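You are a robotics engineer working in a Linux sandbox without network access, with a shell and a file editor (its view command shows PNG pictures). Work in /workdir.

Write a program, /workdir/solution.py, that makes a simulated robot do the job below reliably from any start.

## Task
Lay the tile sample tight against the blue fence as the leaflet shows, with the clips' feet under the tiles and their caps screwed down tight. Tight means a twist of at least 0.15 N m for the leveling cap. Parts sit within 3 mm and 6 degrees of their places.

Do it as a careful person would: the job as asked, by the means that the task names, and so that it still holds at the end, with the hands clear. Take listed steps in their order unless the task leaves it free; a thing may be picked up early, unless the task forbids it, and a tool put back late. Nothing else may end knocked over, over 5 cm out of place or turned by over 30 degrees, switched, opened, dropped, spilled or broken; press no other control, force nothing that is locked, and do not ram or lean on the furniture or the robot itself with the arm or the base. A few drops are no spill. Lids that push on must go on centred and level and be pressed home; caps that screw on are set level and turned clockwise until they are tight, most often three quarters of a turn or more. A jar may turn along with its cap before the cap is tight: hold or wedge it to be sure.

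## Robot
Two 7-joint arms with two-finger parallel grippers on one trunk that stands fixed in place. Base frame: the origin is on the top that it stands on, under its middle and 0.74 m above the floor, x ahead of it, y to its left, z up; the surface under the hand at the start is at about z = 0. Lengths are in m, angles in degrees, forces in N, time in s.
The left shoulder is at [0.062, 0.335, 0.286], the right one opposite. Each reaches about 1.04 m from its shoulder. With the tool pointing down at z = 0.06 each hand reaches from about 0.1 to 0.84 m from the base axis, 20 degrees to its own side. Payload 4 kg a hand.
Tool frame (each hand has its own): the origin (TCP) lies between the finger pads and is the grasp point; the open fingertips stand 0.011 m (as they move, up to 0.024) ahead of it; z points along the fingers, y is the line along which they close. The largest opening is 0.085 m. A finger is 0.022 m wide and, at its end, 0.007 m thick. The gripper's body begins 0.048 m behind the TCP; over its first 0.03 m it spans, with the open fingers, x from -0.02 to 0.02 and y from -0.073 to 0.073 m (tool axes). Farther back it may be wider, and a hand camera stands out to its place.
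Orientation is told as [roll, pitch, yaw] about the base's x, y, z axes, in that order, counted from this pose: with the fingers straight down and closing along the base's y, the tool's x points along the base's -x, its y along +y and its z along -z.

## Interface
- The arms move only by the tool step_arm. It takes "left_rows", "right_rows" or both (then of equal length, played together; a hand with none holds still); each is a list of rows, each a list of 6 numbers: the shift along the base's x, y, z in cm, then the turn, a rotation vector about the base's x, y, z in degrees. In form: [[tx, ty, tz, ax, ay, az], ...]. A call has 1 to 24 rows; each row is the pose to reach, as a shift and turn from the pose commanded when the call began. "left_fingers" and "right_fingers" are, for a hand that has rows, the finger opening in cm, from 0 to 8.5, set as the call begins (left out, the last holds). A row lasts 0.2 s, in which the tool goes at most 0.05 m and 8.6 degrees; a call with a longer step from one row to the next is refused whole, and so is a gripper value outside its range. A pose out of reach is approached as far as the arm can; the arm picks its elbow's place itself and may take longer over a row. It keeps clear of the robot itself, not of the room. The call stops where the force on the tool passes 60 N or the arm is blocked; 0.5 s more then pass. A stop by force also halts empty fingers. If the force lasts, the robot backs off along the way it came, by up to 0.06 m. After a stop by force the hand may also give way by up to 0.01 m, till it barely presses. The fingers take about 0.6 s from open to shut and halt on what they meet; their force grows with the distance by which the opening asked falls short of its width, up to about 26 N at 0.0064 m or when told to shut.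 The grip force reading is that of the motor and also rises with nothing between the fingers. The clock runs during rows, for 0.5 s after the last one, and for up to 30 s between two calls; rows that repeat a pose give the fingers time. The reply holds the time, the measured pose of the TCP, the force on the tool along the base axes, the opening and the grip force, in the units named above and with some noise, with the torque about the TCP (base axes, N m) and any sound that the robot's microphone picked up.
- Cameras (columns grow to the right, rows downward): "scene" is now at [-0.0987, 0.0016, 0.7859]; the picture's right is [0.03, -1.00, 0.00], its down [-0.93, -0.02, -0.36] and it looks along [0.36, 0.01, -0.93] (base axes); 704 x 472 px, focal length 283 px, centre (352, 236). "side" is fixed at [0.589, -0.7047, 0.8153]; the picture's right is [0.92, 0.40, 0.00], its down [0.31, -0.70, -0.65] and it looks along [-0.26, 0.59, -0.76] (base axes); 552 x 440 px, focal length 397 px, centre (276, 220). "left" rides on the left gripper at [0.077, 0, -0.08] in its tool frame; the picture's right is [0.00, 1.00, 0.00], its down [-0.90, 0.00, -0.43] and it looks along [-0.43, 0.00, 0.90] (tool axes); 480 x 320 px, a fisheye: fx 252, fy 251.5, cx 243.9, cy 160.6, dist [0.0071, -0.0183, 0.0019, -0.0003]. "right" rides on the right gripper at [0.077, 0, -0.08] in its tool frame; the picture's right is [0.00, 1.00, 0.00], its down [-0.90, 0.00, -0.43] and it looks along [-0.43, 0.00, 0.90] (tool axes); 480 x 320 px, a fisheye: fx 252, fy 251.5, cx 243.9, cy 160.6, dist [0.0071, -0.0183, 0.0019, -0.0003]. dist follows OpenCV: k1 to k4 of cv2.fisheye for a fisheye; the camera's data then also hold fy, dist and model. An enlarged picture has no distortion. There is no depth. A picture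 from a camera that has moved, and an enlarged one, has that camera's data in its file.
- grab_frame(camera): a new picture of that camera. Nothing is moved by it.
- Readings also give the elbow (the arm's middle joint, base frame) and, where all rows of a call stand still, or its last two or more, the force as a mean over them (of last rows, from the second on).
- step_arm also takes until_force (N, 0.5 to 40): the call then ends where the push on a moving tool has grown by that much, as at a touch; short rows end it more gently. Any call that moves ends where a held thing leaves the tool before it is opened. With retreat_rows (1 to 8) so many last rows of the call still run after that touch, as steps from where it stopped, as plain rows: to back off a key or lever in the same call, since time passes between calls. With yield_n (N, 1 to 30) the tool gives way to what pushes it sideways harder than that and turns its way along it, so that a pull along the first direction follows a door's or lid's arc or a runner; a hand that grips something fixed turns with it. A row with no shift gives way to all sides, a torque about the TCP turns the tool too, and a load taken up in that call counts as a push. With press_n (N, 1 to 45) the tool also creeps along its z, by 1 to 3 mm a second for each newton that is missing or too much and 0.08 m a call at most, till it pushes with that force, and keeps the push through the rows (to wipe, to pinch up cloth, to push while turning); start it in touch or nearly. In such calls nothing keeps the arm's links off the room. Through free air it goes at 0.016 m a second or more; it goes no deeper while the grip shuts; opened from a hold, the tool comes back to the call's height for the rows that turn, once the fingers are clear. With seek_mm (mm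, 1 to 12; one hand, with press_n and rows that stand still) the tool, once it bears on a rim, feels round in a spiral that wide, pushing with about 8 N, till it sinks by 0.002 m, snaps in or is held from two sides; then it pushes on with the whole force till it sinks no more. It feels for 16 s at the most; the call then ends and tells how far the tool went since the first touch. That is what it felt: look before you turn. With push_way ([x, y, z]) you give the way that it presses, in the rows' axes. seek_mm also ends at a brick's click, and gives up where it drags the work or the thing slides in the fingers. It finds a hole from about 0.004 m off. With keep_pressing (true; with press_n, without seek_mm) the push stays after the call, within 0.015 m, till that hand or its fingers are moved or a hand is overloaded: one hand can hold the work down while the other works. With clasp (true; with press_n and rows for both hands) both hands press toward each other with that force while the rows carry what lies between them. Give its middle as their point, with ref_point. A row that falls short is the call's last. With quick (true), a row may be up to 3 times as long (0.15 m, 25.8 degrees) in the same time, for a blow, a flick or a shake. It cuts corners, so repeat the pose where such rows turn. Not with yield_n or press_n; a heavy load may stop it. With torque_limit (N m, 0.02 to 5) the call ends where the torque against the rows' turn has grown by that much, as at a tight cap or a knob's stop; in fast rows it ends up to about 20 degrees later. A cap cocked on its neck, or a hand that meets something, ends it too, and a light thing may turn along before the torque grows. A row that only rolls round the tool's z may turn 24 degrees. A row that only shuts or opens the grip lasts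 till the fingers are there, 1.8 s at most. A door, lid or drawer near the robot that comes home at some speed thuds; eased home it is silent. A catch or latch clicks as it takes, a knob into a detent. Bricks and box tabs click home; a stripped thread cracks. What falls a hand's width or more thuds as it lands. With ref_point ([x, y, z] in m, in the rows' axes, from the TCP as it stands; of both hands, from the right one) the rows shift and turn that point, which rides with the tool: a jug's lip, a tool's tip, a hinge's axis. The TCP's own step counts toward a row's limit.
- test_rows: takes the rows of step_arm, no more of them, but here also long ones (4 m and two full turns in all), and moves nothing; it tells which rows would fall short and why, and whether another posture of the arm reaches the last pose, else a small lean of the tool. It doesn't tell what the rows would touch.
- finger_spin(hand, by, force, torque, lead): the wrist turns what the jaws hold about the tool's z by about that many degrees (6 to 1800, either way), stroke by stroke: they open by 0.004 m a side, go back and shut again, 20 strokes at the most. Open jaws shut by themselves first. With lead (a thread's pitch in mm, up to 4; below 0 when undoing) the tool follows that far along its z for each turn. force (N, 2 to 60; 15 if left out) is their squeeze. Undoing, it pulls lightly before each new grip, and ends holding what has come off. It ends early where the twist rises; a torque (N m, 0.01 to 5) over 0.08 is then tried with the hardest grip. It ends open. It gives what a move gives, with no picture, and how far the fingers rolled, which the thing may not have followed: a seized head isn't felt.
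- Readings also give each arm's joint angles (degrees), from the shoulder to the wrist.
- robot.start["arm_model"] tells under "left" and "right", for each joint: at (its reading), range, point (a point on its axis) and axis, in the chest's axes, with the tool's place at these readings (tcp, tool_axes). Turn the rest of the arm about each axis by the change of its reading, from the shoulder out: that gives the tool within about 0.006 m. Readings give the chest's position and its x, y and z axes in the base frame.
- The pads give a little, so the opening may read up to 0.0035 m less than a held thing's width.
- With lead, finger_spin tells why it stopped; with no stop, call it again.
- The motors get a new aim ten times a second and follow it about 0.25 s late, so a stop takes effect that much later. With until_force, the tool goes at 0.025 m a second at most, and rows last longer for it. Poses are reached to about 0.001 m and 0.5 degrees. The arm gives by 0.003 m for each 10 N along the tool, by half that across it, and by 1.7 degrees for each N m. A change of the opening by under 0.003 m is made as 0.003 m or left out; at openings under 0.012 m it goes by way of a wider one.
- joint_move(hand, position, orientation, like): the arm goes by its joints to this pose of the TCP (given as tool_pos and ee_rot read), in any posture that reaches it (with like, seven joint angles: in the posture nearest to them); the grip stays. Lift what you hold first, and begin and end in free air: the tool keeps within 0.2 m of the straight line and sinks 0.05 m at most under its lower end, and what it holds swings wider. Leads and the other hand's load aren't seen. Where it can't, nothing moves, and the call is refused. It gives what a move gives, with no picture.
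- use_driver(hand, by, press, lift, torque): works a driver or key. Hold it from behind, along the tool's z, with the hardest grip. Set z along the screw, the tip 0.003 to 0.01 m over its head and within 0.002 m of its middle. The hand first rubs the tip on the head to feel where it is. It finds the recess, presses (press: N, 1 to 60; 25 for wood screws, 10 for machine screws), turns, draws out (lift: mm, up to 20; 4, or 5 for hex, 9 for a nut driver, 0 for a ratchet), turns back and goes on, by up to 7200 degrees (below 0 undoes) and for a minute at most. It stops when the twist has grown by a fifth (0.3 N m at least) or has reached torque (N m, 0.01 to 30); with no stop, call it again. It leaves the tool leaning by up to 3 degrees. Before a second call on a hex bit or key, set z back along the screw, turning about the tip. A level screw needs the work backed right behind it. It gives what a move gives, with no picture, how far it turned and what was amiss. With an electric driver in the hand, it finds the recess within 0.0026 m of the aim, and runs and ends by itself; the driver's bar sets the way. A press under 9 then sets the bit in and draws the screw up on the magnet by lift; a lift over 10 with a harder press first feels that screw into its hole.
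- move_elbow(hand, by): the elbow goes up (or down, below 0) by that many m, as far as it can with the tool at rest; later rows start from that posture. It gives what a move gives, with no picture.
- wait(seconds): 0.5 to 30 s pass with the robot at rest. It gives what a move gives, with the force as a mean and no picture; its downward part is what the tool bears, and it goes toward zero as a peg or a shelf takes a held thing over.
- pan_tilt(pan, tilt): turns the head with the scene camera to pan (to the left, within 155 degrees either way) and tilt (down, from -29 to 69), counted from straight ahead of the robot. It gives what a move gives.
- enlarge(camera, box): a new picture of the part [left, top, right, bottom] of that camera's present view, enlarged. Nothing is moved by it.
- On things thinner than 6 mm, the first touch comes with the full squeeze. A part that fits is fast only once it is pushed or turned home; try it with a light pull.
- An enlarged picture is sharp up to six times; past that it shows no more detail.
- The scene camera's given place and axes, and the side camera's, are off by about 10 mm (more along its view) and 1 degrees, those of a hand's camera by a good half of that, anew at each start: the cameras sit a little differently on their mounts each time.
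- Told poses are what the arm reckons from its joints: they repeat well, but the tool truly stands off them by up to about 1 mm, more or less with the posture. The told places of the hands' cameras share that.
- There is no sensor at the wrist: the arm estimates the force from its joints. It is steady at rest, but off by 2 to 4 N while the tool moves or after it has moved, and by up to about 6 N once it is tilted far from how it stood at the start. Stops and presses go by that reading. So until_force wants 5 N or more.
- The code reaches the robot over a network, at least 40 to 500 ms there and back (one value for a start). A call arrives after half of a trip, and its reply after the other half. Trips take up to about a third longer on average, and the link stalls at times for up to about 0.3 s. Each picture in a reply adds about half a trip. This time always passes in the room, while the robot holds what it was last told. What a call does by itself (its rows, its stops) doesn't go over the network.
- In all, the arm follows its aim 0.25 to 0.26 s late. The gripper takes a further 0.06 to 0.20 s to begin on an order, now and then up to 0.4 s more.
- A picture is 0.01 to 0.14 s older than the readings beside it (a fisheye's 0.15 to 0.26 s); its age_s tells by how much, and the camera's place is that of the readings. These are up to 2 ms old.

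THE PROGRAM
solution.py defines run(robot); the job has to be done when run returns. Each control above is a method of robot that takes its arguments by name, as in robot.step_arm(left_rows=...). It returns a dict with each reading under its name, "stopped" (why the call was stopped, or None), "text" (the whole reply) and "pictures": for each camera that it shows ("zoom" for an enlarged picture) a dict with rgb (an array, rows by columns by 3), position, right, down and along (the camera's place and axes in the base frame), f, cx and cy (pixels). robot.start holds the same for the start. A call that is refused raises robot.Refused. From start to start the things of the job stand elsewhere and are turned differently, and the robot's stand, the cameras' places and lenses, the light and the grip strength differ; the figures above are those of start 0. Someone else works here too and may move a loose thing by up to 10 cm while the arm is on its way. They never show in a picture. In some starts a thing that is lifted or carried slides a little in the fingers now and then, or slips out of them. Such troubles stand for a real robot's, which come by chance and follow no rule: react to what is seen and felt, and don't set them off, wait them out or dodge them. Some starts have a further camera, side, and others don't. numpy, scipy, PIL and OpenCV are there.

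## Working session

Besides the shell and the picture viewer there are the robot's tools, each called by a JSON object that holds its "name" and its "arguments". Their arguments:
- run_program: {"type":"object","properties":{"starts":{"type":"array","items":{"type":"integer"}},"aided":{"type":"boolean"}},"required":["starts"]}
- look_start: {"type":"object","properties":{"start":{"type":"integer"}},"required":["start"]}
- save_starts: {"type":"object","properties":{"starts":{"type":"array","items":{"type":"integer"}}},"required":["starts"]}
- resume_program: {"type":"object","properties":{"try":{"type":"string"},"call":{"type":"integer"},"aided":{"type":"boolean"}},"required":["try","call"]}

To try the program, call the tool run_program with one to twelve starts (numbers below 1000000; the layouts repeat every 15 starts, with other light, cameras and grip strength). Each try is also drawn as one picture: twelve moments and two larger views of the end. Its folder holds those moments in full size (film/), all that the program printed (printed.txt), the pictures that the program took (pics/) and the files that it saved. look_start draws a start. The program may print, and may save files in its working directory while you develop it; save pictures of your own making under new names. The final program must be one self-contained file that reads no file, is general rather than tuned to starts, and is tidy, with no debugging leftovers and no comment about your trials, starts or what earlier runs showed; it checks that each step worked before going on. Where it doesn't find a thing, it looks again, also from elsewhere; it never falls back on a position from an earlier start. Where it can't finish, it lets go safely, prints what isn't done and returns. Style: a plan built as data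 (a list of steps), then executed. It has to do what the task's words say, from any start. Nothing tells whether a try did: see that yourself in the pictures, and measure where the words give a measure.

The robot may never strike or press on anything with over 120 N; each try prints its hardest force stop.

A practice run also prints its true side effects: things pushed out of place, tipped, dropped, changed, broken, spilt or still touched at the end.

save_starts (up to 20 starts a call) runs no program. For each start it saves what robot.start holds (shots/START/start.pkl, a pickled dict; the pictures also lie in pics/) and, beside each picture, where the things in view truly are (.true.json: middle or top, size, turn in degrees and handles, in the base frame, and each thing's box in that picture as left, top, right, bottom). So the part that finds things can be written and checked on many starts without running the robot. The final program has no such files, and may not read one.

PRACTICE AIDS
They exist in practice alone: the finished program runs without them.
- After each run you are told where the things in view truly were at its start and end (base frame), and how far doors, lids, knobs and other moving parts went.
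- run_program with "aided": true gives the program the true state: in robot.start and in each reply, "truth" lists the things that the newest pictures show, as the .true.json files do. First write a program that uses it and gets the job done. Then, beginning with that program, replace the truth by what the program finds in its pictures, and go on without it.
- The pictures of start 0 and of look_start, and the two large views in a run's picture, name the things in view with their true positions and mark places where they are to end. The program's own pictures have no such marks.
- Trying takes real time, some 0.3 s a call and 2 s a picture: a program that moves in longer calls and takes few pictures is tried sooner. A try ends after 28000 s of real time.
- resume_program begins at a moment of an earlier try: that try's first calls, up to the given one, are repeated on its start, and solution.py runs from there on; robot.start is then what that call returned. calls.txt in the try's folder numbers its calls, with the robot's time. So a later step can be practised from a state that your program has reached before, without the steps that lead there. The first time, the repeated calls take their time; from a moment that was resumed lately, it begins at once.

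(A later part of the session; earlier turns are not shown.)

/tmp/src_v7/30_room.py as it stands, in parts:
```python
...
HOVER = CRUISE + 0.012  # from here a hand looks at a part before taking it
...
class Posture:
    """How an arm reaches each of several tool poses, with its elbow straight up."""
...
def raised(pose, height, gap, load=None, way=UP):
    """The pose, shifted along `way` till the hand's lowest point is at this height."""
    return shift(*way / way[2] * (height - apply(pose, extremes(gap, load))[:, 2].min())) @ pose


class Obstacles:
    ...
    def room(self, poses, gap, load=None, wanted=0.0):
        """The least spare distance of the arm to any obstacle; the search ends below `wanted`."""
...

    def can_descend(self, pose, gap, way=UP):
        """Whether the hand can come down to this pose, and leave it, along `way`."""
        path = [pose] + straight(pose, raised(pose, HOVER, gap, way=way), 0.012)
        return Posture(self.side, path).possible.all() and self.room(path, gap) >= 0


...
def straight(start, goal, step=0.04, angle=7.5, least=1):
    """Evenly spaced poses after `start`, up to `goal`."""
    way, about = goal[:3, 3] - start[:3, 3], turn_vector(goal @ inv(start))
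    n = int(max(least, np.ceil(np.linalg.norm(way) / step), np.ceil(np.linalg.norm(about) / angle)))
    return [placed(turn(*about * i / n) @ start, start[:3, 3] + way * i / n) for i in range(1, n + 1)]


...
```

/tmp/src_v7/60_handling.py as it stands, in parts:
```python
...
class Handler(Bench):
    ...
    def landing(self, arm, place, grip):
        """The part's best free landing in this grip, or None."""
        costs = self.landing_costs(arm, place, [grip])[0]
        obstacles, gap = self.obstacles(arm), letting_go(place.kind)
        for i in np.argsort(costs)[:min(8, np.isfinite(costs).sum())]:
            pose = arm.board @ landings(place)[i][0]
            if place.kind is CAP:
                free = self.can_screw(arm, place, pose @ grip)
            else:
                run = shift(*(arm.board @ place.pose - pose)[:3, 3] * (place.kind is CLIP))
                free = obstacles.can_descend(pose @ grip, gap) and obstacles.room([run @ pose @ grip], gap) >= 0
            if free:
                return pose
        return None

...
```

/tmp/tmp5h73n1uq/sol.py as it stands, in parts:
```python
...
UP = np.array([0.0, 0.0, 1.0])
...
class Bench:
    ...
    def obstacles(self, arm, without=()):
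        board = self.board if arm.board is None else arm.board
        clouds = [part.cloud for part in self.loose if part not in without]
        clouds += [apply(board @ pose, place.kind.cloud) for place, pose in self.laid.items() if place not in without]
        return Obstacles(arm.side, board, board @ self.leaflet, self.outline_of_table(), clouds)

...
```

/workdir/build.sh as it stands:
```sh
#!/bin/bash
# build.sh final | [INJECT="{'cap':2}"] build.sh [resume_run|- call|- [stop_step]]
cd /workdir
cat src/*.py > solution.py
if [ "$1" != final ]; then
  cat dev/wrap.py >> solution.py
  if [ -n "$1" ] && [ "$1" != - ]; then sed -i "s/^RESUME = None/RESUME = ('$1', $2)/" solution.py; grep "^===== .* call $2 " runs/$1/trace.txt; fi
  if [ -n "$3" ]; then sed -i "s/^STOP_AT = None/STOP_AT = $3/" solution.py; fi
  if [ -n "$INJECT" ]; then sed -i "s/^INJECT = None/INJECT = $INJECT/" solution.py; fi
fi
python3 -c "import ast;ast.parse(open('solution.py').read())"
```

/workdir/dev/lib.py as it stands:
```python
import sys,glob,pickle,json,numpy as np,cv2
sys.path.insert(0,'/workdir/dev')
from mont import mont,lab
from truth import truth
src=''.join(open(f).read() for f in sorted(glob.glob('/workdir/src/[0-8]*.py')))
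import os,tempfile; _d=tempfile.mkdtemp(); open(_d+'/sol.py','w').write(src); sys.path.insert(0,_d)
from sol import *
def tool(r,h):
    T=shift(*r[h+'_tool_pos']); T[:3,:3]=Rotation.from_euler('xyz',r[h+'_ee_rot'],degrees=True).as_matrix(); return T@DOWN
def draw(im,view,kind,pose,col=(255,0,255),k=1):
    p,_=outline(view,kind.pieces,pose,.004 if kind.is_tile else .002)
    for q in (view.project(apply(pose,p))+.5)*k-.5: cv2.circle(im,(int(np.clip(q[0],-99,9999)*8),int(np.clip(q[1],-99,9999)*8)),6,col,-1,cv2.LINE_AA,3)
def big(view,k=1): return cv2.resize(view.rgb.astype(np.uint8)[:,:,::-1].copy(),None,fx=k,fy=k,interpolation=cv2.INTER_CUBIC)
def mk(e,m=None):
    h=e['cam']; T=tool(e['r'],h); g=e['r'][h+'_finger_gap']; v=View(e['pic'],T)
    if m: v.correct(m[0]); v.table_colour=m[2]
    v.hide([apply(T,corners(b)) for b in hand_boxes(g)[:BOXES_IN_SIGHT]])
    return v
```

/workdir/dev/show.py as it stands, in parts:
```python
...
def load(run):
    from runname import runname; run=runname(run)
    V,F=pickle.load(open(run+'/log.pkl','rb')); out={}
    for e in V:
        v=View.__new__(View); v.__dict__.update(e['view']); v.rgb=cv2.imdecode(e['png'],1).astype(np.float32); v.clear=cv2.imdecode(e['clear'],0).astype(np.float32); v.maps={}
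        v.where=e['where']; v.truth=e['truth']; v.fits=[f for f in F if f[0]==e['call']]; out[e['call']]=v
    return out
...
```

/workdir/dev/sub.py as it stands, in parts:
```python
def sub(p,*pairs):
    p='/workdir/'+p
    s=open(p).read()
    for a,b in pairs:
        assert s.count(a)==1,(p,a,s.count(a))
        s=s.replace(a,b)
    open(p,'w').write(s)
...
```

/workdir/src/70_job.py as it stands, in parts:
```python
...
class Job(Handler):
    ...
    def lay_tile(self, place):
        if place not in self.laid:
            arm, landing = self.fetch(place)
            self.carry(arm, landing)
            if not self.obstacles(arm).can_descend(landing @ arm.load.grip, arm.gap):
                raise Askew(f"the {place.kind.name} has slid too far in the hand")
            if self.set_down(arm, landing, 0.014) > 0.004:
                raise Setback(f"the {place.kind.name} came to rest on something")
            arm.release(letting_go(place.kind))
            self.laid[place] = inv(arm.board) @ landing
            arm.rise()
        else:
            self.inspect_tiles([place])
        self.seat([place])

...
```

View /workdir/v/a.png

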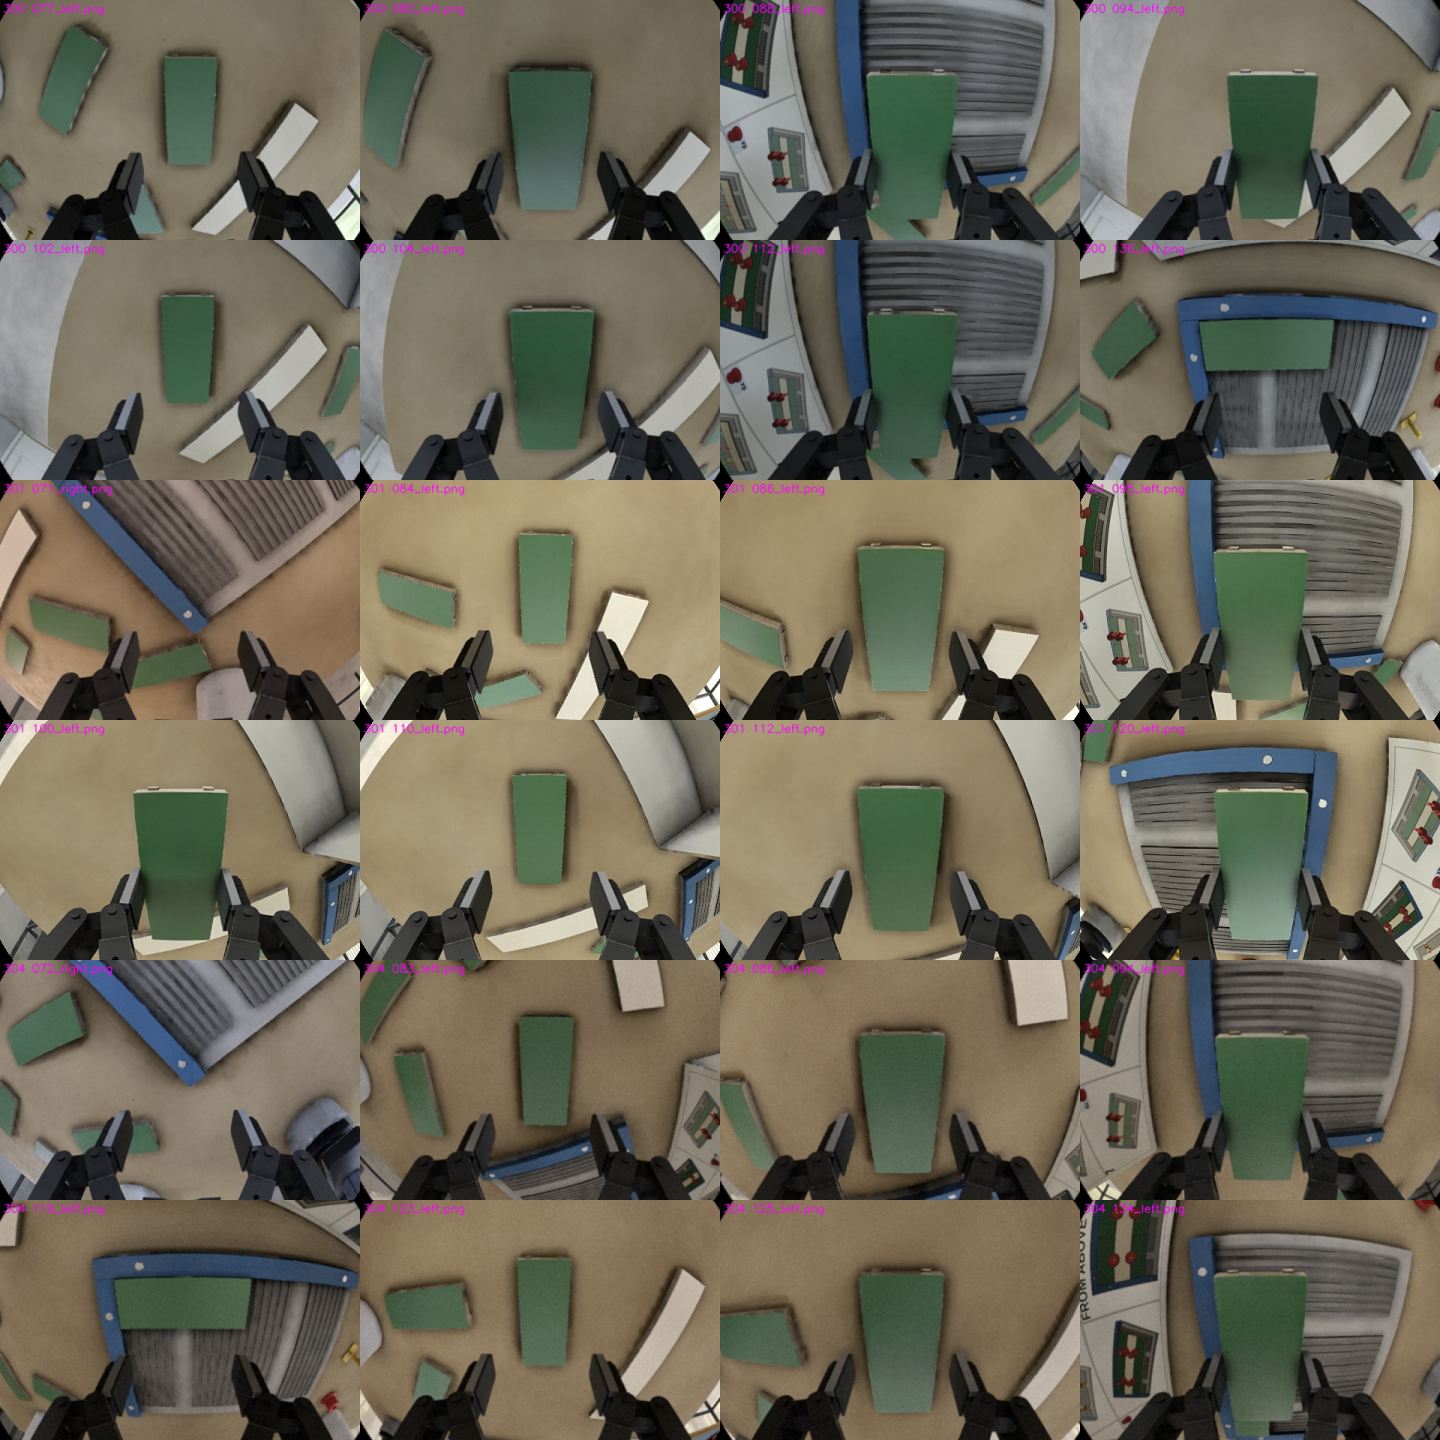

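```bash
cd /workdir && cat > /tmp/e.py <<'E'
import sys; sys.path.insert(0,'/workdir/dev')
from sub import sub
sub('src/30_room.py',('''    def can_descend(self, pose, gap, way=UP):
        """Whether the hand can come down to this pose, and leave it, along `way`."""
        path = [pose] + straight(pose, raised(pose, HOVER, gap, way=way), 0.012)
        return Posture(self.side, path).possible.all() and self.room(path, gap) >= 0
''','''    def can_descend(self, pose, gap, way=UP, spare=0.0):
        """Whether the hand can come down to this pose, and leave it, along `way`."""
        path = [pose] + straight(pose, raised(pose, HOVER, gap, way=way), 0.012)
        return Posture(self.side, path).possible.all() and self.room(path, gap, wanted=spare) >= spare
'''))
sub('src/60_handling.py',('''                free = obstacles.can_descend(pose @ grip, gap) and obstacles.room([run @ pose @ grip], gap) >= 0
''','''                free = (all(obstacles.can_descend(pose @ grip, opening) for opening in (gap, place.kind.width))
                        and obstacles.room([run @ pose @ grip], gap) >= 0)
'''))
sub('src/70_job.py',('''can_descend(landing @ arm.load.grip, arm.gap):''','''can_descend(landing @ arm.load.grip, arm.gap, spare=-0.001):'''))
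E
python3 /tmp/e.py && ./build.sh final && python3 /tmp/lint.py && cat dev/fake.py | head -80
```

```text
unused ['_']
long [] 2432
from lib import *
import sol,time,traceback
KN={'short green floor tile':GREEN,'long cream floor tile':CREAM,'leveling clip':CLIP,'leveling cap':CAP}
BOARDS=pickle.load(open('dev/boards.pkl','rb'))
class Fake:
    class Refused(Exception): pass
    def __init__(s,n):
        s.start=pickle.load(open(f'shots/{n}/start.pkl','rb')); s.T={h:tool(s.start,h) for h in SIDES}; s.g={h:.085 for h in SIDES}; s.t=0; s.calls=0; s.width=0; s.jm=0
    def reply(s):
        r={'time_s':s.t,'stopped':None,'text':'every row is in reach'}
        for h in SIDES:
            P=Posture(h,s.T[h]); r[h+'_tool_pos']=s.T[h][:3,3].tolist(); r[h+'_ee_rot']=Rotation.from_matrix((s.T[h]@DOWN)[:3,:3]).as_euler('xyz',degrees=True)
            r[h+'_finger_gap']=s.g[h]; r[h+'_torque']=[0,0,0]; r[h+'_joint angles']=P.joints[0]; r[h+'_elbow']=P.elbows[0]
        s.calls+=1; s.t+=.3
        return r
    def step_arm(s,**k):
        for h in SIDES:
            if h+'_rows' in k:
                rows=np.array(k[h+'_rows']); assert len(rows)<=24
                Ts=[s.T[h]]+[placed(turn(*r[3:])@s.T[h],s.T[h][:3,3]+r[:3]/100) for r in rows]
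                for a,b in zip(Ts,Ts[1:]):
                    w=turn_vector(inv(a)@b); dd=np.linalg.norm((a-b)[:3,3])
                    assert dd<=.05 and (np.linalg.norm(w)<=8.6 or (np.linalg.norm(w[:2])<.5 and abs(w[2])<=24 and dd<.002)),(dd,w)
                if not Posture(h,Ts[1:]).possible.all(): print('   impossible row',[f.name for f in traceback.extract_stack()][2:-2],h,Posture(h,Ts[1:]).joints[~Posture(h,Ts[1:]).possible][0].round())
                s.T[h]=Ts[-1]; s.t+=.2*len(rows)+.5
                if 'press_n' in k and len(rows)>6: s.T[h]=shift(z=-.0016)@s.T[h]
                if h+'_fingers' in k: s.g[h]=k[h+'_fingers']/100 or s.width
        r=s.reply()
        if 'torque_limit' in k: r['stopped']='asked'
        return r
    def test_rows(s,**k): return s.reply()
    def move_elbow(s,**k): return s.reply()
    def joint_move(s,hand,position,orientation,like):
        s.T[hand]=tool({hand+'_tool_pos':position,hand+'_ee_rot':orientation},hand); s.jm+=1; s.t+=14; return s.reply()
class V:
    def __init__(s,arm): s.carrier=arm.pose; s.time=arm.time
    def hide(s,*a,**k): pass
    def without(s,*a): return s
Arm.picture=lambda a,*x:V(a)
sol.fit=lambda views,kind,pose,*a,**k:Fit(pose,1,1)
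sol.print=lambda *a:None
class J(Job):
    def survey(s):
        for a in s.arms: s.park(a)
        s.board,s.table,s.leaflet=BOARDS[s.n]
        for a in s.arms:
            for spot,h,roll in CALIBRATION_VIEWS: s.view_point(apply(s.board,spot),h,[a],roll=roll)
            a.board=s.board
        s.loose=[Part(KN[t['name']],flat(*t['centre'][:2],0,t['yaw']+90)) for t in truth(s.n) if t['name'] in KN]
    def look(s,arm,p): return list(s.loose)
    def search(s,k,n): raise Trouble('no grasp '+k.name)
    def inspect_cap(s,arm,place): return TILE_TOP
    def tighten(s,place):
        s.true_up(); arm,_=s.reach_cap(place); arm.rise()
    def shove(s,arm,pose,gap,way,d,*a,**_):
        if lean(pose)>1 or d>.045 and pose[2,3]<.03: s.notes.append(f'[{arm.side[0]}push{lean(pose):.0f},{d:.3f}]')
        super().shove(arm,pose,gap,way,d,*a)
    def take(s,g):
        s.robot.width=g.grip.width
        s.notes.append(f"{g.arm.side[0].upper()}{g.part.kind.name[:2]}{round(slant(g.grip.pose)) or ''}{'' if g.direct else '*'}"); super().take(g)
_routes=sol.routes
def routes2(ob,start,goal,gap,load):
    k=0
    for p in _routes(ob,start,goal,gap,load): k+=1; yield p
    if not k:
        print('  no route',ob.side,polar(ob.side,start).round(2),polar(ob.side,goal).round(2),Posture(ob.side,[start,goal]).joints.round().tolist(),ob.room([start],gap,load,-1),ob.room([goal],gap,load,-1))
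        for t in (0,1,-1):
            a=sweep(ob.side,start,goal,t,0,CRUISE,extremes(gap,load)); P=Posture(ob.side,a)
            print(t,P.is_smooth(),P.joints[:,6].round().astype(int)[::2],[round(ob.room([p],gap,load,-1)*1000) for p in a][::2])
sol.routes=routes2
for n in eval(sys.argv[1]) if __name__=='__main__' else []:
    r=Fake(n); j=J(r); j.n=n; j.notes=[]; t0=time.time()
    try:
        for st in PLAN:
            f=getattr(J,st.action.__name__); f(j,*[st.place]*(st.place is not None))
    except Exception as e:
        print('FAIL',st.text,repr(e)); 
        if not isinstance(e,(Trouble,Setback)): traceback.print_exc()
    print(n,len(j.loose),' '.join(j.notes),'| sim',round(r.t),'calls',r.calls,'jm',r.jm,'cpu',round(time.time()-t0),flush=True)
```

```bash
cd /workdir && (timeout 560 python3 dev/fake.py "range(0,8)" > /tmp/f1.txt 2>&1 & timeout 560 python3 dev/fake.py "range(8,15)" > /tmp/f2.txt 2>&1; wait); cut -c1-220 /tmp/f1.txt /tmp/f2.txt
```

```text
   impossible row ['park', 'withdraw', 'rise', 'glide', 'follow'] right [ 11.   2.   0.  99.  -0.  80. 169.]
0 0 Rgr Rgr Rcl Rcl Lcr Lcl Lcl Lgr Lgr24 Rca Rca Rca Lca | sim 753 calls 397 jm 1 cpu 16
1 0 Lgr Lgr12 Lcl Lcl Lcr [lpush12,0.029] Lcl12 Lcl44* Lcl Lgr12 Lgr34* Lgr Lca Lca Rca Rca | sim 785 calls 423 jm 0 cpu 26
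2 0 Lgr Lgr Lcl Lcl Lcr Lcl24 Rcl Lgr [lpush24,0.126] Lgr [lpush12,0.042] Lca Lca Lca Lca12 | sim 801 calls 410 jm 0 cpu 35
3 0 Rgr Rgr12 [rpush12,0.022] Rcl Rcl12 Lcr Rcl12 Rcl24 Rgr12 Rgr* Lgr [lpush12,0.042] [lpush12,0.010] Rca Rca Rca Rca* Lca | sim 818 calls 433 jm 0 cpu 27
   impossible row ['park', 'withdraw', 'rise', 'glide', 'follow'] right [  -2.   13.    0.   92.   -0.   75. -178.]
   impossible row ['park', 'withdraw', 'follow'] right [  -2.   13.    0.   89.   -0.   78. -178.]
4 0 Rgr Lgr Rcl Rcl12 Lcr Lcl Rcl24 Rgr Lgr24 Rca Rca Rca Lca12 | sim 769 calls 405 jm 0 cpu 21
5 0 Rgr Rgr Rcl12 Rcl Lcr Lcl Lcl12 Lgr12 [lpush12,0.042] Lgr24 Lca Rca Rca Rca12 | sim 739 calls 395 jm 0 cpu 21
6 0 Lgr Lgr Lcl Lcl Lcr Lcl12 Rcl12 Lgr Lgr12 [lpush12,0.042] Lca Lca Lca Lca12 | sim 788 calls 402 jm 0 cpu 42
7 0 Lgr Lgr Lcl Lcl Lcr [lpush12,0.029] Lcl12 Lcl Lgr12 Lgr24 Lca Lca Rca Rca12 | sim 762 calls 402 jm 0 cpu 20
   impossible row ['park', 'withdraw', 'rise', 'glide', 'follow'] left [ -11.   22.    0.   78.    0.   79. -169.]
   impossible row ['park', 'withdraw', 'follow'] left [ -11.   22.    0.   76.   -0.   82. -169.]
8 0 Lgr Lgr12 Lcl Lcl Lcr [lpush12,0.029] Lcl12 Lcl12 Lgr24 Lgr24 Lca Lca Rca Rca | sim 745 calls 399 jm 0 cpu 17
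Traceback (most recent call last):
  File "/workdir/dev/fake.py", line 75, in <module>
    f=getattr(J,st.action.__name__); f(j,*[st.place]*(st.place is not None))
                                     ~^^^^^^^^^^^^^^^^^^^^^^^^^^^^^^^^^^^^^^
  File "/tmp/tmptbog42om/sol.py", line 2095, in lay_tile
    arm, landing = self.fetch(place)
                   ~~~~~~~~~~^^^^^^^
  File "/tmp/tmptbog42om/sol.py", line 1938, in fetch
    self.put_aside(grasp.arm)
    ~~~~~~~~~~~~~~^^^^^^^^^^^
  File "/tmp/tmptbog42om/sol.py", line 2023, in put_aside
    self.find_missing()
    ~~~~~~~~~~~~~~~~~^^
  File "/tmp/tmptbog42om/sol.py", line 1597, in find_missing
    self.take_stock(part.middle * [1, 1, 0])
    ~~~~~~~~~~~~~~~^^^^^^^^^^^^^^^^^^^^^^^^^
  File "/tmp/tmptbog42om/sol.py", line 1567, in take_stock
    seen = self.note_parts(view, point, 0.25)
  File "/tmp/tmptbog42om/sol.py", line 1494, in note_parts
    for found in find_parts(view, middle, half, standing):
                 ~~~~~~~~~~^^^^^^^^^^^^^^^^^^^^^^^^^^^^^^
  File "/tmp/tmptbog42om/sol.py", line 832, in find_parts
    guesses = guess_tiles(view, kind, middle, half + 0.1) if kind.is_tile else guess_small_parts(view, kind)
              ~~~~~~~~~~~^^^^^^^^^^^^^^^^^^^^^^^^^^^^^^^^
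  File "/tmp/tmptbog42om/sol.py", line 778, in guess_tiles
    top = TopView(view, middle, half, kind.size[2])
  File "/tmp/tmptbog42om/sol.py", line 436, in __init__
    self.pixels = view.project(np.dstack([x, y, np.full_like(x, z)]))
                  ^^^^^^^^^^^^
AttributeError: 'V' object has no attribute 'project'
FAIL lay green tile 2 of the last row AttributeError("'V' object has no attribute 'project'")
9 4 Rgr Rgr Rcl12 Rcl12 Lcr Lcl12 Lcl12 Lgr12 [lpush12,0.042] Lgr34* | sim 428 calls 235 jm 0 cpu 11
10 0 Lgr Lgr Lcl Lcl Lcr Rcl Rcl24 Lgr Lgr [lpush12,0.042] Lca Lca Lca Lca24* Lca | sim 768 calls 410 jm 0 cpu 27
   impossible row ['park', 'withdraw', 'rise', 'glide', 'follow'] right [  9.  15.   0.  86.   0.  79. 171.]
   impossible row ['park', 'withdraw', 'follow'] right [  9.  15.   0.  86.   0.  79. 171.]
11 0 Rgr Lgr Lcl Lcl Lcr Rcl Rcl12 Rgr Lgr24 Lca Rca Rca Rca | sim 748 calls 399 jm 0 cpu 22
12 0 Rgr Rgr Rcl12 Lcl Lcr Lcl12 Rcl24 Lgr12 [lpush12,0.042] Lgr24 Lca Rca Rca Rca12 | sim 764 calls 403 jm 0 cpu 18
13 0 Lgr Lgr Lcl Lcl Lcr Lcl12 Rcl Lgr Lgr [lpush12,0.042] Lca Lca Lca12 Lca | sim 773 calls 399 jm 0 cpu 28
Traceback (most recent call last):
  File "/workdir/dev/fake.py", line 75, in <module>
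    f=getattr(J,st.action.__name__); f(j,*[st.place]*(st.place is not None))
                                     ~^^^^^^^^^^^^^^^^^^^^^^^^^^^^^^^^^^^^^^
  File "/tmp/tmptbog42om/sol.py", line 2095, in lay_tile
    arm, landing = self.fetch(place)
                   ~~~~~~~~~~^^^^^^^
  File "/tmp/tmptbog42om/sol.py", line 1938, in fetch
    self.put_aside(grasp.arm)
    ~~~~~~~~~~~~~~^^^^^^^^^^^
  File "/tmp/tmptbog42om/sol.py", line 2023, in put_aside
    self.find_missing()
    ~~~~~~~~~~~~~~~~~^^
  File "/tmp/tmptbog42om/sol.py", line 1597, in find_missing
    self.take_stock(part.middle * [1, 1, 0])
    ~~~~~~~~~~~~~~~^^^^^^^^^^^^^^^^^^^^^^^^^
  File "/tmp/tmptbog42om/sol.py", line 1567, in take_stock
    seen = self.note_parts(view, point, 0.25)
  File "/tmp/tmptbog42om/sol.py", line 1494, in note_parts
    for found in find_parts(view, middle, half, standing):
                 ~~~~~~~~~~^^^^^^^^^^^^^^^^^^^^^^^^^^^^^^
  File "/tmp/tmptbog42om/sol.py", line 832, in find_parts
    guesses = guess_tiles(view, kind, middle, half + 0.1) if kind.is_tile else guess_small_parts(view, kind)
              ~~~~~~~~~~~^^^^^^^^^^^^^^^^^^^^^^^^^^^^^^^^
  File "/tmp/tmptbog42om/sol.py", line 778, in guess_tiles
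    top = TopView(view, middle, half, kind.size[2])
  File "/tmp/tmptbog42om/sol.py", line 436, in __init__
    self.pixels = view.project(np.dstack([x, y, np.full_like(x, z)]))
                  ^^^^^^^^^^^^
AttributeError: 'V' object has no attribute 'project'
FAIL lay green tile 2 of the last row AttributeError("'V' object has no attribute 'project'")
14 4 Lgr Lgr12 Lcl Lcl Lcr [lpush12,0.029] Lcl12 Lcl Lgr24 Rgr34* | sim 429 calls 238 jm 0 cpu 13
```

```bash
cd /workdir && ./build.sh final && python3 /tmp/lint.py; wc -l solution.py; diff -r src /tmp/src_v7
```

```text
unused ['_']
long [] 2432
2431 solution.py
diff -r src/30_room.py /tmp/src_v7/30_room.py
172c172
<     def can_descend(self, pose, gap, way=UP, spare=0.0):
---
>     def can_descend(self, pose, gap, way=UP):
175c175
<         return Posture(self.side, path).possible.all() and self.room(path, gap, wanted=spare) >= spare
---
>         return Posture(self.side, path).possible.all() and self.room(path, gap) >= 0
diff -r src/60_handling.py /tmp/src_v7/60_handling.py
186,187c186
<                 free = (all(obstacles.can_descend(pose @ grip, opening) for opening in (gap, place.kind.width))
<                         and obstacles.room([run @ pose @ grip], gap) >= 0)
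---
>                 free = obstacles.can_descend(pose @ grip, gap) and obstacles.room([run @ pose @ grip], gap) >= 0
diff -r src/70_job.py /tmp/src_v7/70_job.py
51c51
<             if not self.obstacles(arm).can_descend(landing @ arm.load.grip, arm.gap, spare=-0.001):
---
>             if not self.obstacles(arm).can_descend(landing @ arm.load.grip, arm.gap):
```

```bash
cd /workdir && cat dev/fake.py && cat build.sh
```

```text
from lib import *
import sol,time,traceback
KN={'short green floor tile':GREEN,'long cream floor tile':CREAM,'leveling clip':CLIP,'leveling cap':CAP}
BOARDS=pickle.load(open('dev/boards.pkl','rb'))
class Fake:
    class Refused(Exception): pass
    def __init__(s,n):
        s.start=pickle.load(open(f'shots/{n}/start.pkl','rb')); s.T={h:tool(s.start,h) for h in SIDES}; s.g={h:.085 for h in SIDES}; s.t=0; s.calls=0; s.width=0; s.jm=0
    def reply(s):
        r={'time_s':s.t,'stopped':None,'text':'every row is in reach'}
        for h in SIDES:
            P=Posture(h,s.T[h]); r[h+'_tool_pos']=s.T[h][:3,3].tolist(); r[h+'_ee_rot']=Rotation.from_matrix((s.T[h]@DOWN)[:3,:3]).as_euler('xyz',degrees=True)
            r[h+'_finger_gap']=s.g[h]; r[h+'_torque']=[0,0,0]; r[h+'_joint angles']=P.joints[0]; r[h+'_elbow']=P.elbows[0]
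        s.calls+=1; s.t+=.3
        return r
    def step_arm(s,**k):
        for h in SIDES:
            if h+'_rows' in k:
                rows=np.array(k[h+'_rows']); assert len(rows)<=24
                Ts=[s.T[h]]+[placed(turn(*r[3:])@s.T[h],s.T[h][:3,3]+r[:3]/100) for r in rows]
                for a,b in zip(Ts,Ts[1:]):
                    w=turn_vector(inv(a)@b); dd=np.linalg.norm((a-b)[:3,3])
                    assert dd<=.05 and (np.linalg.norm(w)<=8.6 or (np.linalg.norm(w[:2])<.5 and abs(w[2])<=24 and dd<.002)),(dd,w)
                if not Posture(h,Ts[1:]).possible.all(): print('   impossible row',[f.name for f in traceback.extract_stack()][2:-2],h,Posture(h,Ts[1:]).joints[~Posture(h,Ts[1:]).possible][0].round())
                s.T[h]=Ts[-1]; s.t+=.2*len(rows)+.5
                if 'press_n' in k and len(rows)>6: s.T[h]=shift(z=-.0016)@s.T[h]
                if h+'_fingers' in k: s.g[h]=k[h+'_fingers']/100 or s.width
        r=s.reply()
        if 'torque_limit' in k: r['stopped']='asked'
        return r
    def test_rows(s,**k): return s.reply()
    def move_elbow(s,**k): return s.reply()
    def joint_move(s,hand,position,orientation,like):
        s.T[hand]=tool({hand+'_tool_pos':position,hand+'_ee_rot':orientation},hand); s.jm+=1; s.t+=14; return s.reply()
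class V:
    def __init__(s,arm): s.carrier=arm.pose; s.time=arm.time
    def hide(s,*a,**k): pass
    def without(s,*a): return s
Arm.picture=lambda a,*x:V(a)
sol.fit=lambda views,kind,pose,*a,**k:Fit(pose,1,1)
sol.print=lambda *a:None
class J(Job):
    def survey(s):
        for a in s.arms: s.park(a)
        s.board,s.table,s.leaflet=BOARDS[s.n]
        for a in s.arms:
            for spot,h,roll in CALIBRATION_VIEWS: s.view_point(apply(s.board,spot),h,[a],roll=roll)
            a.board=s.board
        s.loose=[Part(KN[t['name']],flat(*t['centre'][:2],0,t['yaw']+90)) for t in truth(s.n) if t['name'] in KN]
    def look(s,arm,p): return list(s.loose)
    def search(s,k,n): raise Trouble('no grasp '+k.name)
    def inspect_cap(s,arm,place): return TILE_TOP
    def tighten(s,place):
        s.true_up(); arm,_=s.reach_cap(place); arm.rise()
    def shove(s,arm,pose,gap,way,d,*a,**_):
        if lean(pose)>1 or d>.045 and pose[2,3]<.03: s.notes.append(f'[{arm.side[0]}push{lean(pose):.0f},{d:.3f}]')
        super().shove(arm,pose,gap,way,d,*a)
    def take(s,g):
        s.robot.width=g.grip.width
        s.notes.append(f"{g.arm.side[0].upper()}{g.part.kind.name[:2]}{round(slant(g.grip.pose)) or ''}{'' if g.direct else '*'}"); super().take(g)
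_routes=sol.routes
def routes2(ob,start,goal,gap,load):
    k=0
    for p in _routes(ob,start,goal,gap,load): k+=1; yield p
    if not k:
        print('  no route',ob.side,polar(ob.side,start).round(2),polar(ob.side,goal).round(2),Posture(ob.side,[start,goal]).joints.round().tolist(),ob.room([start],gap,load,-1),ob.room([goal],gap,load,-1))
        for t in (0,1,-1):
            a=sweep(ob.side,start,goal,t,0,CRUISE,extremes(gap,load)); P=Posture(ob.side,a)
            print(t,P.is_smooth(),P.joints[:,6].round().astype(int)[::2],[round(ob.room([p],gap,load,-1)*1000) for p in a][::2])
sol.routes=routes2
for n in eval(sys.argv[1]) if __name__=='__main__' else []:
    r=Fake(n); j=J(r); j.n=n; j.notes=[]; t0=time.time()
    try:
        for st in PLAN:
            f=getattr(J,st.action.__name__); f(j,*[st.place]*(st.place is not None))
    except Exception as e:
        print('FAIL',st.text,repr(e)); 
        if not isinstance(e,(Trouble,Setback)): traceback.print_exc()
    print(n,len(j.loose),' '.join(j.notes),'| sim',round(r.t),'calls',r.calls,'jm',r.jm,'cpu',round(time.time()-t0),flush=True)
#!/bin/bash
# build.sh final | [INJECT="{'cap':2}"] build.sh [resume_run|- call|- [stop_step]]
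cd /workdir
cat src/*.py > solution.py
if [ "$1" != final ]; then
  cat dev/wrap.py >> solution.py
  if [ -n "$1" ] && [ "$1" != - ]; then sed -i "s/^RESUME = None/RESUME = ('$1', $2)/" solution.py; grep "^===== .* call $2 " runs/$1/trace.txt; fi
  if [ -n "$3" ]; then sed -i "s/^STOP_AT = None/STOP_AT = $3/" solution.py; fi
  if [ -n "$INJECT" ]; then sed -i "s/^INJECT = None/INJECT = $INJECT/" solution.py; fi
fi
python3 -c "import ast;ast.parse(open('solution.py').read())"
```

```bash
cd /workdir && cat dev/lib.py | head -40; cat src/70_job.py
```

```text
import sys,glob,pickle,json,numpy as np,cv2
sys.path.insert(0,'/workdir/dev')
from mont import mont,lab
from truth import truth
src=''.join(open(f).read() for f in sorted(glob.glob('/workdir/src/[0-8]*.py')))
import os,tempfile; _d=tempfile.mkdtemp(); open(_d+'/sol.py','w').write(src); sys.path.insert(0,_d)
from sol import *
def tool(r,h):
    T=shift(*r[h+'_tool_pos']); T[:3,:3]=Rotation.from_euler('xyz',r[h+'_ee_rot'],degrees=True).as_matrix(); return T@DOWN
def draw(im,view,kind,pose,col=(255,0,255),k=1):
    p,_=outline(view,kind.pieces,pose,.004 if kind.is_tile else .002)
    for q in (view.project(apply(pose,p))+.5)*k-.5: cv2.circle(im,(int(np.clip(q[0],-99,9999)*8),int(np.clip(q[1],-99,9999)*8)),6,col,-1,cv2.LINE_AA,3)
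def big(view,k=1): return cv2.resize(view.rgb.astype(np.uint8)[:,:,::-1].copy(),None,fx=k,fy=k,interpolation=cv2.INTER_CUBIC)
def mk(e,m=None):
    h=e['cam']; T=tool(e['r'],h); g=e['r'][h+'_finger_gap']; v=View(e['pic'],T)
    if m: v.correct(m[0]); v.table_colour=m[2]
    v.hide([apply(T,corners(b)) for b in hand_boxes(g)[:BOXES_IN_SIGHT]])
    return v


# -------------------------------------------------------------------------------------- the job

GENTLE, FIRM = 0.0025, 0.013        # how far a push aims past the place of a loose and of a clamped tile
SEATED = 0.001                      # a tile counts as tight against the fence within this
JOINT_PLAY = 0.0003                 # and within this much more for each joint between
TOLERANCE = 0.0025
OVER_STEM = BED_TOP + CLIP.size[2] + 0.004 - THREAD_START       # a cap this far above its thread clears the stem
NEARLY_DOWN = TILE_TOP + 0.002      # caps are run down to here before any is tightened
SNUG, TIGHT, SURELY_TIGHT = 0.10, 0.15, 0.25        # N m, as the arm feels them

# The shifts across its channel and the turns with which a clip is tried, with a new look at it before each round.
CHANNEL_SEARCH = [[(0, 0), (0.0008, 0), (-0.0008, 0)],
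                  [(0, 0), (0.0006, 0), (-0.0006, 0), (0.0014, 0), (-0.0014, 0)],
                  [(0, 0), *itertools.product((0, 0.001, -0.001), (2, -2)), (0.002, 0), (-0.002, 0)]]


class Job(Handler):
    """The steps of the job. Each of them may be tried again after a setback."""

    def __init__(self, robot):
        super().__init__(robot)
        self.done = []          # the steps that are done and still hold

    def survey(self):
        for pan in (0, 25, -25):
            with contextlib.suppress(Setback):
                self.overview(pan)
                break
        else:
            raise Trouble("the board is not to be found")
        for arm in self.arms:
            if arm.board is None:
                self.calibrate(arm)
        self.note_parts(self.overview(pan), apply(self.board, BOARD_MIDDLE), 0.7)

    # Tiles

    def tiles(self):
        return [place for place in self.laid if place.kind.is_tile]

    def misfit(self, place):
        """How far a laid part's farthest corner is out from its place, along x and along y."""
        return offsets(place, self.laid[place]).max(0)

    def lay_tile(self, place):
        if place not in self.laid:
            arm, landing = self.fetch(place)
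            self.carry(arm, landing)
            if not self.obstacles(arm).can_descend(landing @ arm.load.grip, arm.gap, spare=-0.001):
                raise Askew(f"the {place.kind.name} has slid too far in the hand")
            if self.set_down(arm, landing, 0.014) > 0.004:
                raise Setback(f"the {place.kind.name} came to rest on something")
            arm.release(letting_go(place.kind))
            self.laid[place] = inv(arm.board) @ landing
            arm.rise()
        else:
            self.inspect_tiles([place])
        self.seat([place])

    def push(self, place, axis, overshoot):
        """Pushes a laid tile toward the back fence (axis 0) or the side fence (axis 1)."""
        now, gap = self.laid[place], PUSHING_GAPS[axis]
        edge = now[:3, 3].copy()
        edge[axis] = apply(now, corners(place.kind.bounds))[:, axis].max() + STAND_OFF
        distance = edge[axis] - place.pose[axis, 3] - place.kind.size[axis] / 2
        options = [(drawback, arm, arm.board @ flat(*edge, 90 * axis) @ pose)
                   for arm in self.arms for pose, drawback in pushing_poses(gap)]
        obstacles = functools.cache(lambda arm: self.obstacles(arm, [place]))
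        for arm, pose in self.by_ease(options):
            way = -arm.board[:3, axis]
            if all(obstacles(arm).can_descend(shift(*way * d) @ pose, gap) for d in (0, distance)):
                self.shove(arm, pose, gap, way, distance, overshoot, force=22 if overshoot < FIRM else 38)
                self.laid[place] = placed(turn(z=heading(now) - wrap(heading(now), 180)),
                                          np.where(np.arange(3) == axis, place.pose[:3, 3], now[:3, 3]))
                return
        raise Setback(f"no hand can push the {place.kind.name}")

    def inspect_tiles(self, places):
        middle = np.mean([self.laid[place][:3, 3] for place in places], axis=0)
        height = 0.10 if len(places) == 1 else 0.15
        for attempt in range(3):
            arm = self.view_point(apply(self.board, middle), height + 0.03 * attempt,
                                  yaws=heading(self.board) + np.array([0, 180]))
            view = arm.picture()
            self.hide_laid(view, arm, [CLIP, CAP])
            places = [p for p in places if not self.measure(p, view, arm) or self.misfit(p).min() < -TOLERANCE]
            if not places:
                return
        raise self.lose(places[0], "doesn't show where it was laid")

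    def seat(self, places, play=JOINT_PLAY):
        """Pushes tiles into the fence's corner till they lie tight. Their poses must be up to date."""
        for attempt in range(4):
            limit = SEATED + 0.0003 * attempt
            last_row = [tile for tile in self.tiles() if tile.x == max(t.x for t in self.tiles())]
            out = [place for place in places if self.misfit(place)[0] > limit + play * ROWS.index(place.x)]
            pushes = [(tile, 0) for tile in last_row if tile in out or any(p not in last_row for p in out)]
            for row in sorted({place.x for place in places if self.misfit(place)[1] > limit}):
                pushes.append((max((tile for tile in self.tiles() if tile.x == row), key=lambda t: t.y), 1))
            if not pushes:
                return
            clamped = any(place.kind is CAP for place in self.laid)
            for tile, axis in pushes:
                self.push(tile, axis, FIRM + 0.003 * attempt if clamped else GENTLE)
            self.inspect_tiles(places)
        if any(self.misfit(place).max() > TOLERANCE for place in places):
            raise Setback("the tiles don't come to lie tight against the fence")

    def true_up(self, play=JOINT_PLAY):
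        self.inspect_tiles(self.tiles())
        self.seat(self.tiles(), play)

    # Clips

    def set_clip(self, place):
        if any(tile.x > place.x and abs(tile.y - place.y) < tile.kind.size[1] / 2 for tile in self.tiles()):
            return      # tiles on both sides hold it in its place
        if place not in self.laid:
            self.slide_clip(self.stand_clip(place), place)
        for _ in range(3):
            arm, grip = self.inspect_clip(place)
            if self.misfit(place)[0] < 0.002:
                return
            arm.settle(shift(z=0.032) @ arm.board @ self.laid[place] @ grip)
            if arm.lower(0.032) > 0.004:
                raise Setback("the fingers came down on the clip")
            self.slide_clip(arm, place)
        raise Setback("the clip's foot doesn't go under the tile")

    def stand_clip(self, place):
        """Stands a clip in its channel, short of the tile. Returns the arm, whose open fingers are round it."""
        arm, landing = self.fetch(place)
        for tries in CHANNEL_SEARCH:
            self.carry(arm, landing)
            for offset, yaw in tries:
                pose = shift(*arm.board[:3, 1] * offset) @ landing @ turn(z=yaw)
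                if self.set_down(arm, pose, 0.007 if offset or yaw else 0.016) < 0.4 * (RIB_TOP - BED_TOP):
                    arm.bear([0, 0, 0.0005])
                    arm.release(letting_go(CLIP))       # so that it stands flat
                    self.laid[place] = shift(CLIP_RUN) @ place.pose
                    return arm
                arm.bear([0, 0, 0.004], 0.004)
            arm.rise()
        raise Setback("the clip's foot doesn't drop into its channel")

    def slide_clip(self, arm, place):
        arm.fingers(0)
        arm.bear(arm.board[:3, 0] * (0.0004 - self.misfit(place)[0]), 0.003, until_force=15)
        self.laid[place] = place.pose
        arm.fingers(letting_go(CLIP))
        arm.rise()

    def inspect_clip(self, place):
        """Measures how a clip stands in its channel, from where a hand could grip it. Returns arm and grip."""
        options = [(grip.drawback, arm, arm.board @ self.laid[place] @ grip.pose, grip.pose)
                   for arm in self.arms for grip in GRIPS[CLIP] if abs(grip.pose[1, 1]) > 0.99]
        obstacles, gap = functools.cache(lambda arm: self.obstacles(arm, [place])), letting_go(CLIP)
        for arm, pose, grip in self.by_ease(options):
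            if obstacles(arm).can_descend(pose, gap):
                self.travel(arm, raised(pose, CRUISE, gap), gap)
                view = arm.close_view(Part(CLIP, arm.board @ self.laid[place]))
                if not self.measure(place, view, arm, HALF_CLIP, np.diag([0.005, 0.005, 0, 0, 0, 2])):
                    raise self.lose(place, "doesn't stand where it was put")
                return arm, grip
        raise Setback("no hand can get at the clip")

    # Caps

    def put_on_cap(self, place):
        if place not in self.laid:
            self.start_cap(place)
        arm, grip = self.reach_cap(place)
        stops = 0       # the torque reading wanders, so a stop has to repeat
        for _ in range(10):
            arm.fingers(0)
            stops = stops + 1 if self.screw(arm, place, STROKE, 22.0, torque_limit=0.35) else 0
            arm.fingers(letting_go(CAP))
            if stops > 1 or self.laid[place][2, 3] < NEARLY_DOWN:
                break
            self.wind_back(arm, place, grip)
        arm.rise()
        if self.inspect_cap(arm, place) > NEARLY_DOWN + TOLERANCE:
            raise Setback("the cap doesn't go down its stem")

    def start_cap(self, place):
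        """Sets a cap level on its stem and gives it a first turn."""
        clip = Place(CLIP, place.x, place.y, BED_TOP)
        arm, landing = self.fetch(place)
        for doubt in (0.001, 0.002):
            view = self.carry(arm, landing, aside=0.03)
            if not self.measure(clip, view, arm, STEM, ON_A_LEVEL[:2] / 5):
                raise Setback("the clip's stem doesn't show")
            landing = placed(landing, [*apply(arm.board, self.laid[clip][:3, 3])[:2], THREAD_START])
            arm.glide(raised(landing @ arm.load.grip, CRUISE, arm.gap, arm.load))
            if any(self.set_down(arm, shift(*offset) @ landing, OVER_STEM) < 0.005
                   for offset in [np.zeros(3), *lathe((doubt, 0.0), sides=5)]):
                break
            arm.rise()
        else:
            raise Setback("the cap doesn't go over the stem")
        self.laid[place], arm.load = inv(arm.board) @ landing, None
        self.screw(arm, place, STROKE, 22.0)
        arm.fingers(letting_go(CAP))
        arm.rise()

    def inspect_cap(self, arm, place):
        """Measures a cap on its stem with the hand that is over it. Returns the height of its underside."""
        view = arm.close_view(Part(CAP, arm.board @ self.laid[place]))
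        if not self.measure(place, view, arm, CAP, ANY_WAY[:3] / 2):
            raise self.lose(place, "doesn't show on its stem")
        return self.laid[place][2, 3]

    def reach_cap(self, place):
        """Brings open fingers round a cap on its stem, wound up for a stroke. Returns the arm and its grip."""
        options = []
        for arm in self.arms:
            poses = [arm.board @ self.laid[place] @ grip_pose(CAP, yaw, 0) for yaw in range(0, 360, 10)]
            options += [(strain, arm, pose) for pose, strain in zip(poses, stroke_strain(arm.side, poses))]
        arm, pose = next((o for o in self.by_ease(options) if self.can_screw(o[0], place, o[1])), (None, None))
        if arm is None:
            raise Trouble("no hand can turn the cap")
        grip = inv(arm.board @ self.laid[place]) @ pose
        self.travel(arm, raised(pose, CRUISE, letting_go(CAP)), letting_go(CAP))
        self.inspect_cap(arm, place)
        clearance = CAP.size[2] - CAP.collar + 0.005
        arm.settle(shift(z=clearance) @ arm.board @ self.laid[place] @ grip)
        if arm.lower(clearance) > 0.004:
            raise Setback("the fingers came down on the cap")
        return arm, grip

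    def screw(self, arm, place, angle, step, **limit):
        """Turns a gripped cap clockwise, following its thread. True if the limit ends the turn."""
        axis, before = apply(arm.board, self.laid[place][:3, 3]), arm.pose
        sink = (PITCH + 0.001) * angle / 360
        stopped = arm.play(circling(arm.aim, axis, -angle, step, sink), arm.aim, **limit)
        if before[2, 3] - arm.pose[2, 3] > 0.0003:      # the thread has taken
            height = max(TILE_TOP, self.laid[place][2, 3] - PITCH * turned(before, arm.pose) / 360)
            self.laid[place] = placed(self.laid[place], [*self.laid[place][:2, 3], height])
        return stopped

    def wind_back(self, arm, place, grip):
        """Turns the open hand back round a cap, to where a stroke begins."""
        home = arm.board @ self.laid[place] @ grip
        path = circling(home, apply(arm.board, self.laid[place][:3, 3]), -turned(home, arm.pose))
        arm.play(path[::-1] + [home, home], arm.aim)        # the cap may have drawn the hand off its aim

    def tighten(self, place):
        """Turns a cap till the twist that goes as the fingers open shows it to be tight."""
        self.true_up()
        arm, grip = self.reach_cap(place)
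        twists = [0.0] * 3
        for _ in range(70):
            rest = STROKE - turned(arm.board @ self.laid[place] @ grip, arm.pose)
            if rest < 30:
                self.wind_back(arm, place, grip)
                rest = STROKE
            arm.fingers(0)
            if twists[-1] < SNUG and twists[-2] < TIGHT:
                self.screw(arm, place, min(60.0, rest), 2.5, torque_limit=TIGHT)
            # A stop by torque lets the hand spring back, so the last turn is always a plain one.
            self.screw(arm, place, 2.0 if twists[-1] > SURELY_TIGHT else 3.0, 1.5)
            held = arm.twist
            arm.fingers(letting_go(CAP))
            twists.append(held - arm.twist)
            # Weak fingers slip round the cap before they reach the full margin.
            slipping = sum(twist > SNUG for twist in twists) > 18
            if min(twists[-3:]) > TIGHT and (np.mean(twists[-3:]) > SURELY_TIGHT or slipping):
                break
        else:
            raise Setback("the cap doesn't get tight")
        arm.rise()
        if self.inspect_cap(arm, place) > TILE_TOP + TOLERANCE:
            raise Setback("the cap is stuck short of the tiles")
        print(f"Cap {CAPS.index(place) + 1} is down and holds a twist of {np.mean(twists[-3:]):.2f} N m.")

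    def finish(self):
        """Closes the joints, which open a little as the clips turn with their caps."""
        self.true_up(play=0.0)
        for arm in self.arms:
            self.park(arm)

    # Setbacks

    def recover(self):
        """Leaves both hands empty and off the work, and puts right what has fallen."""
        self.let_go()
        if any(on_board(self.board, part.cloud, 0.1) for part in self.missing):
            safe = [None, *(place for place in self.laid if place.kind is CAP)]
            self.done = [step for step in self.done if step.place in safe]
        self.find_missing()
        self.tidy()

    def let_go(self):
        for arm in self.arms:
            if arm.dropped:
                self.missing.append(arm.dropped)
                arm.dropped = None
            arm.aim = arm.pose
            if arm.load:
                arm.rise()
                self.put_aside(arm)
            elif not arm.parked:
                arm.fingers(min(0.085, arm.gap + 0.01))
                arm.rise()
```

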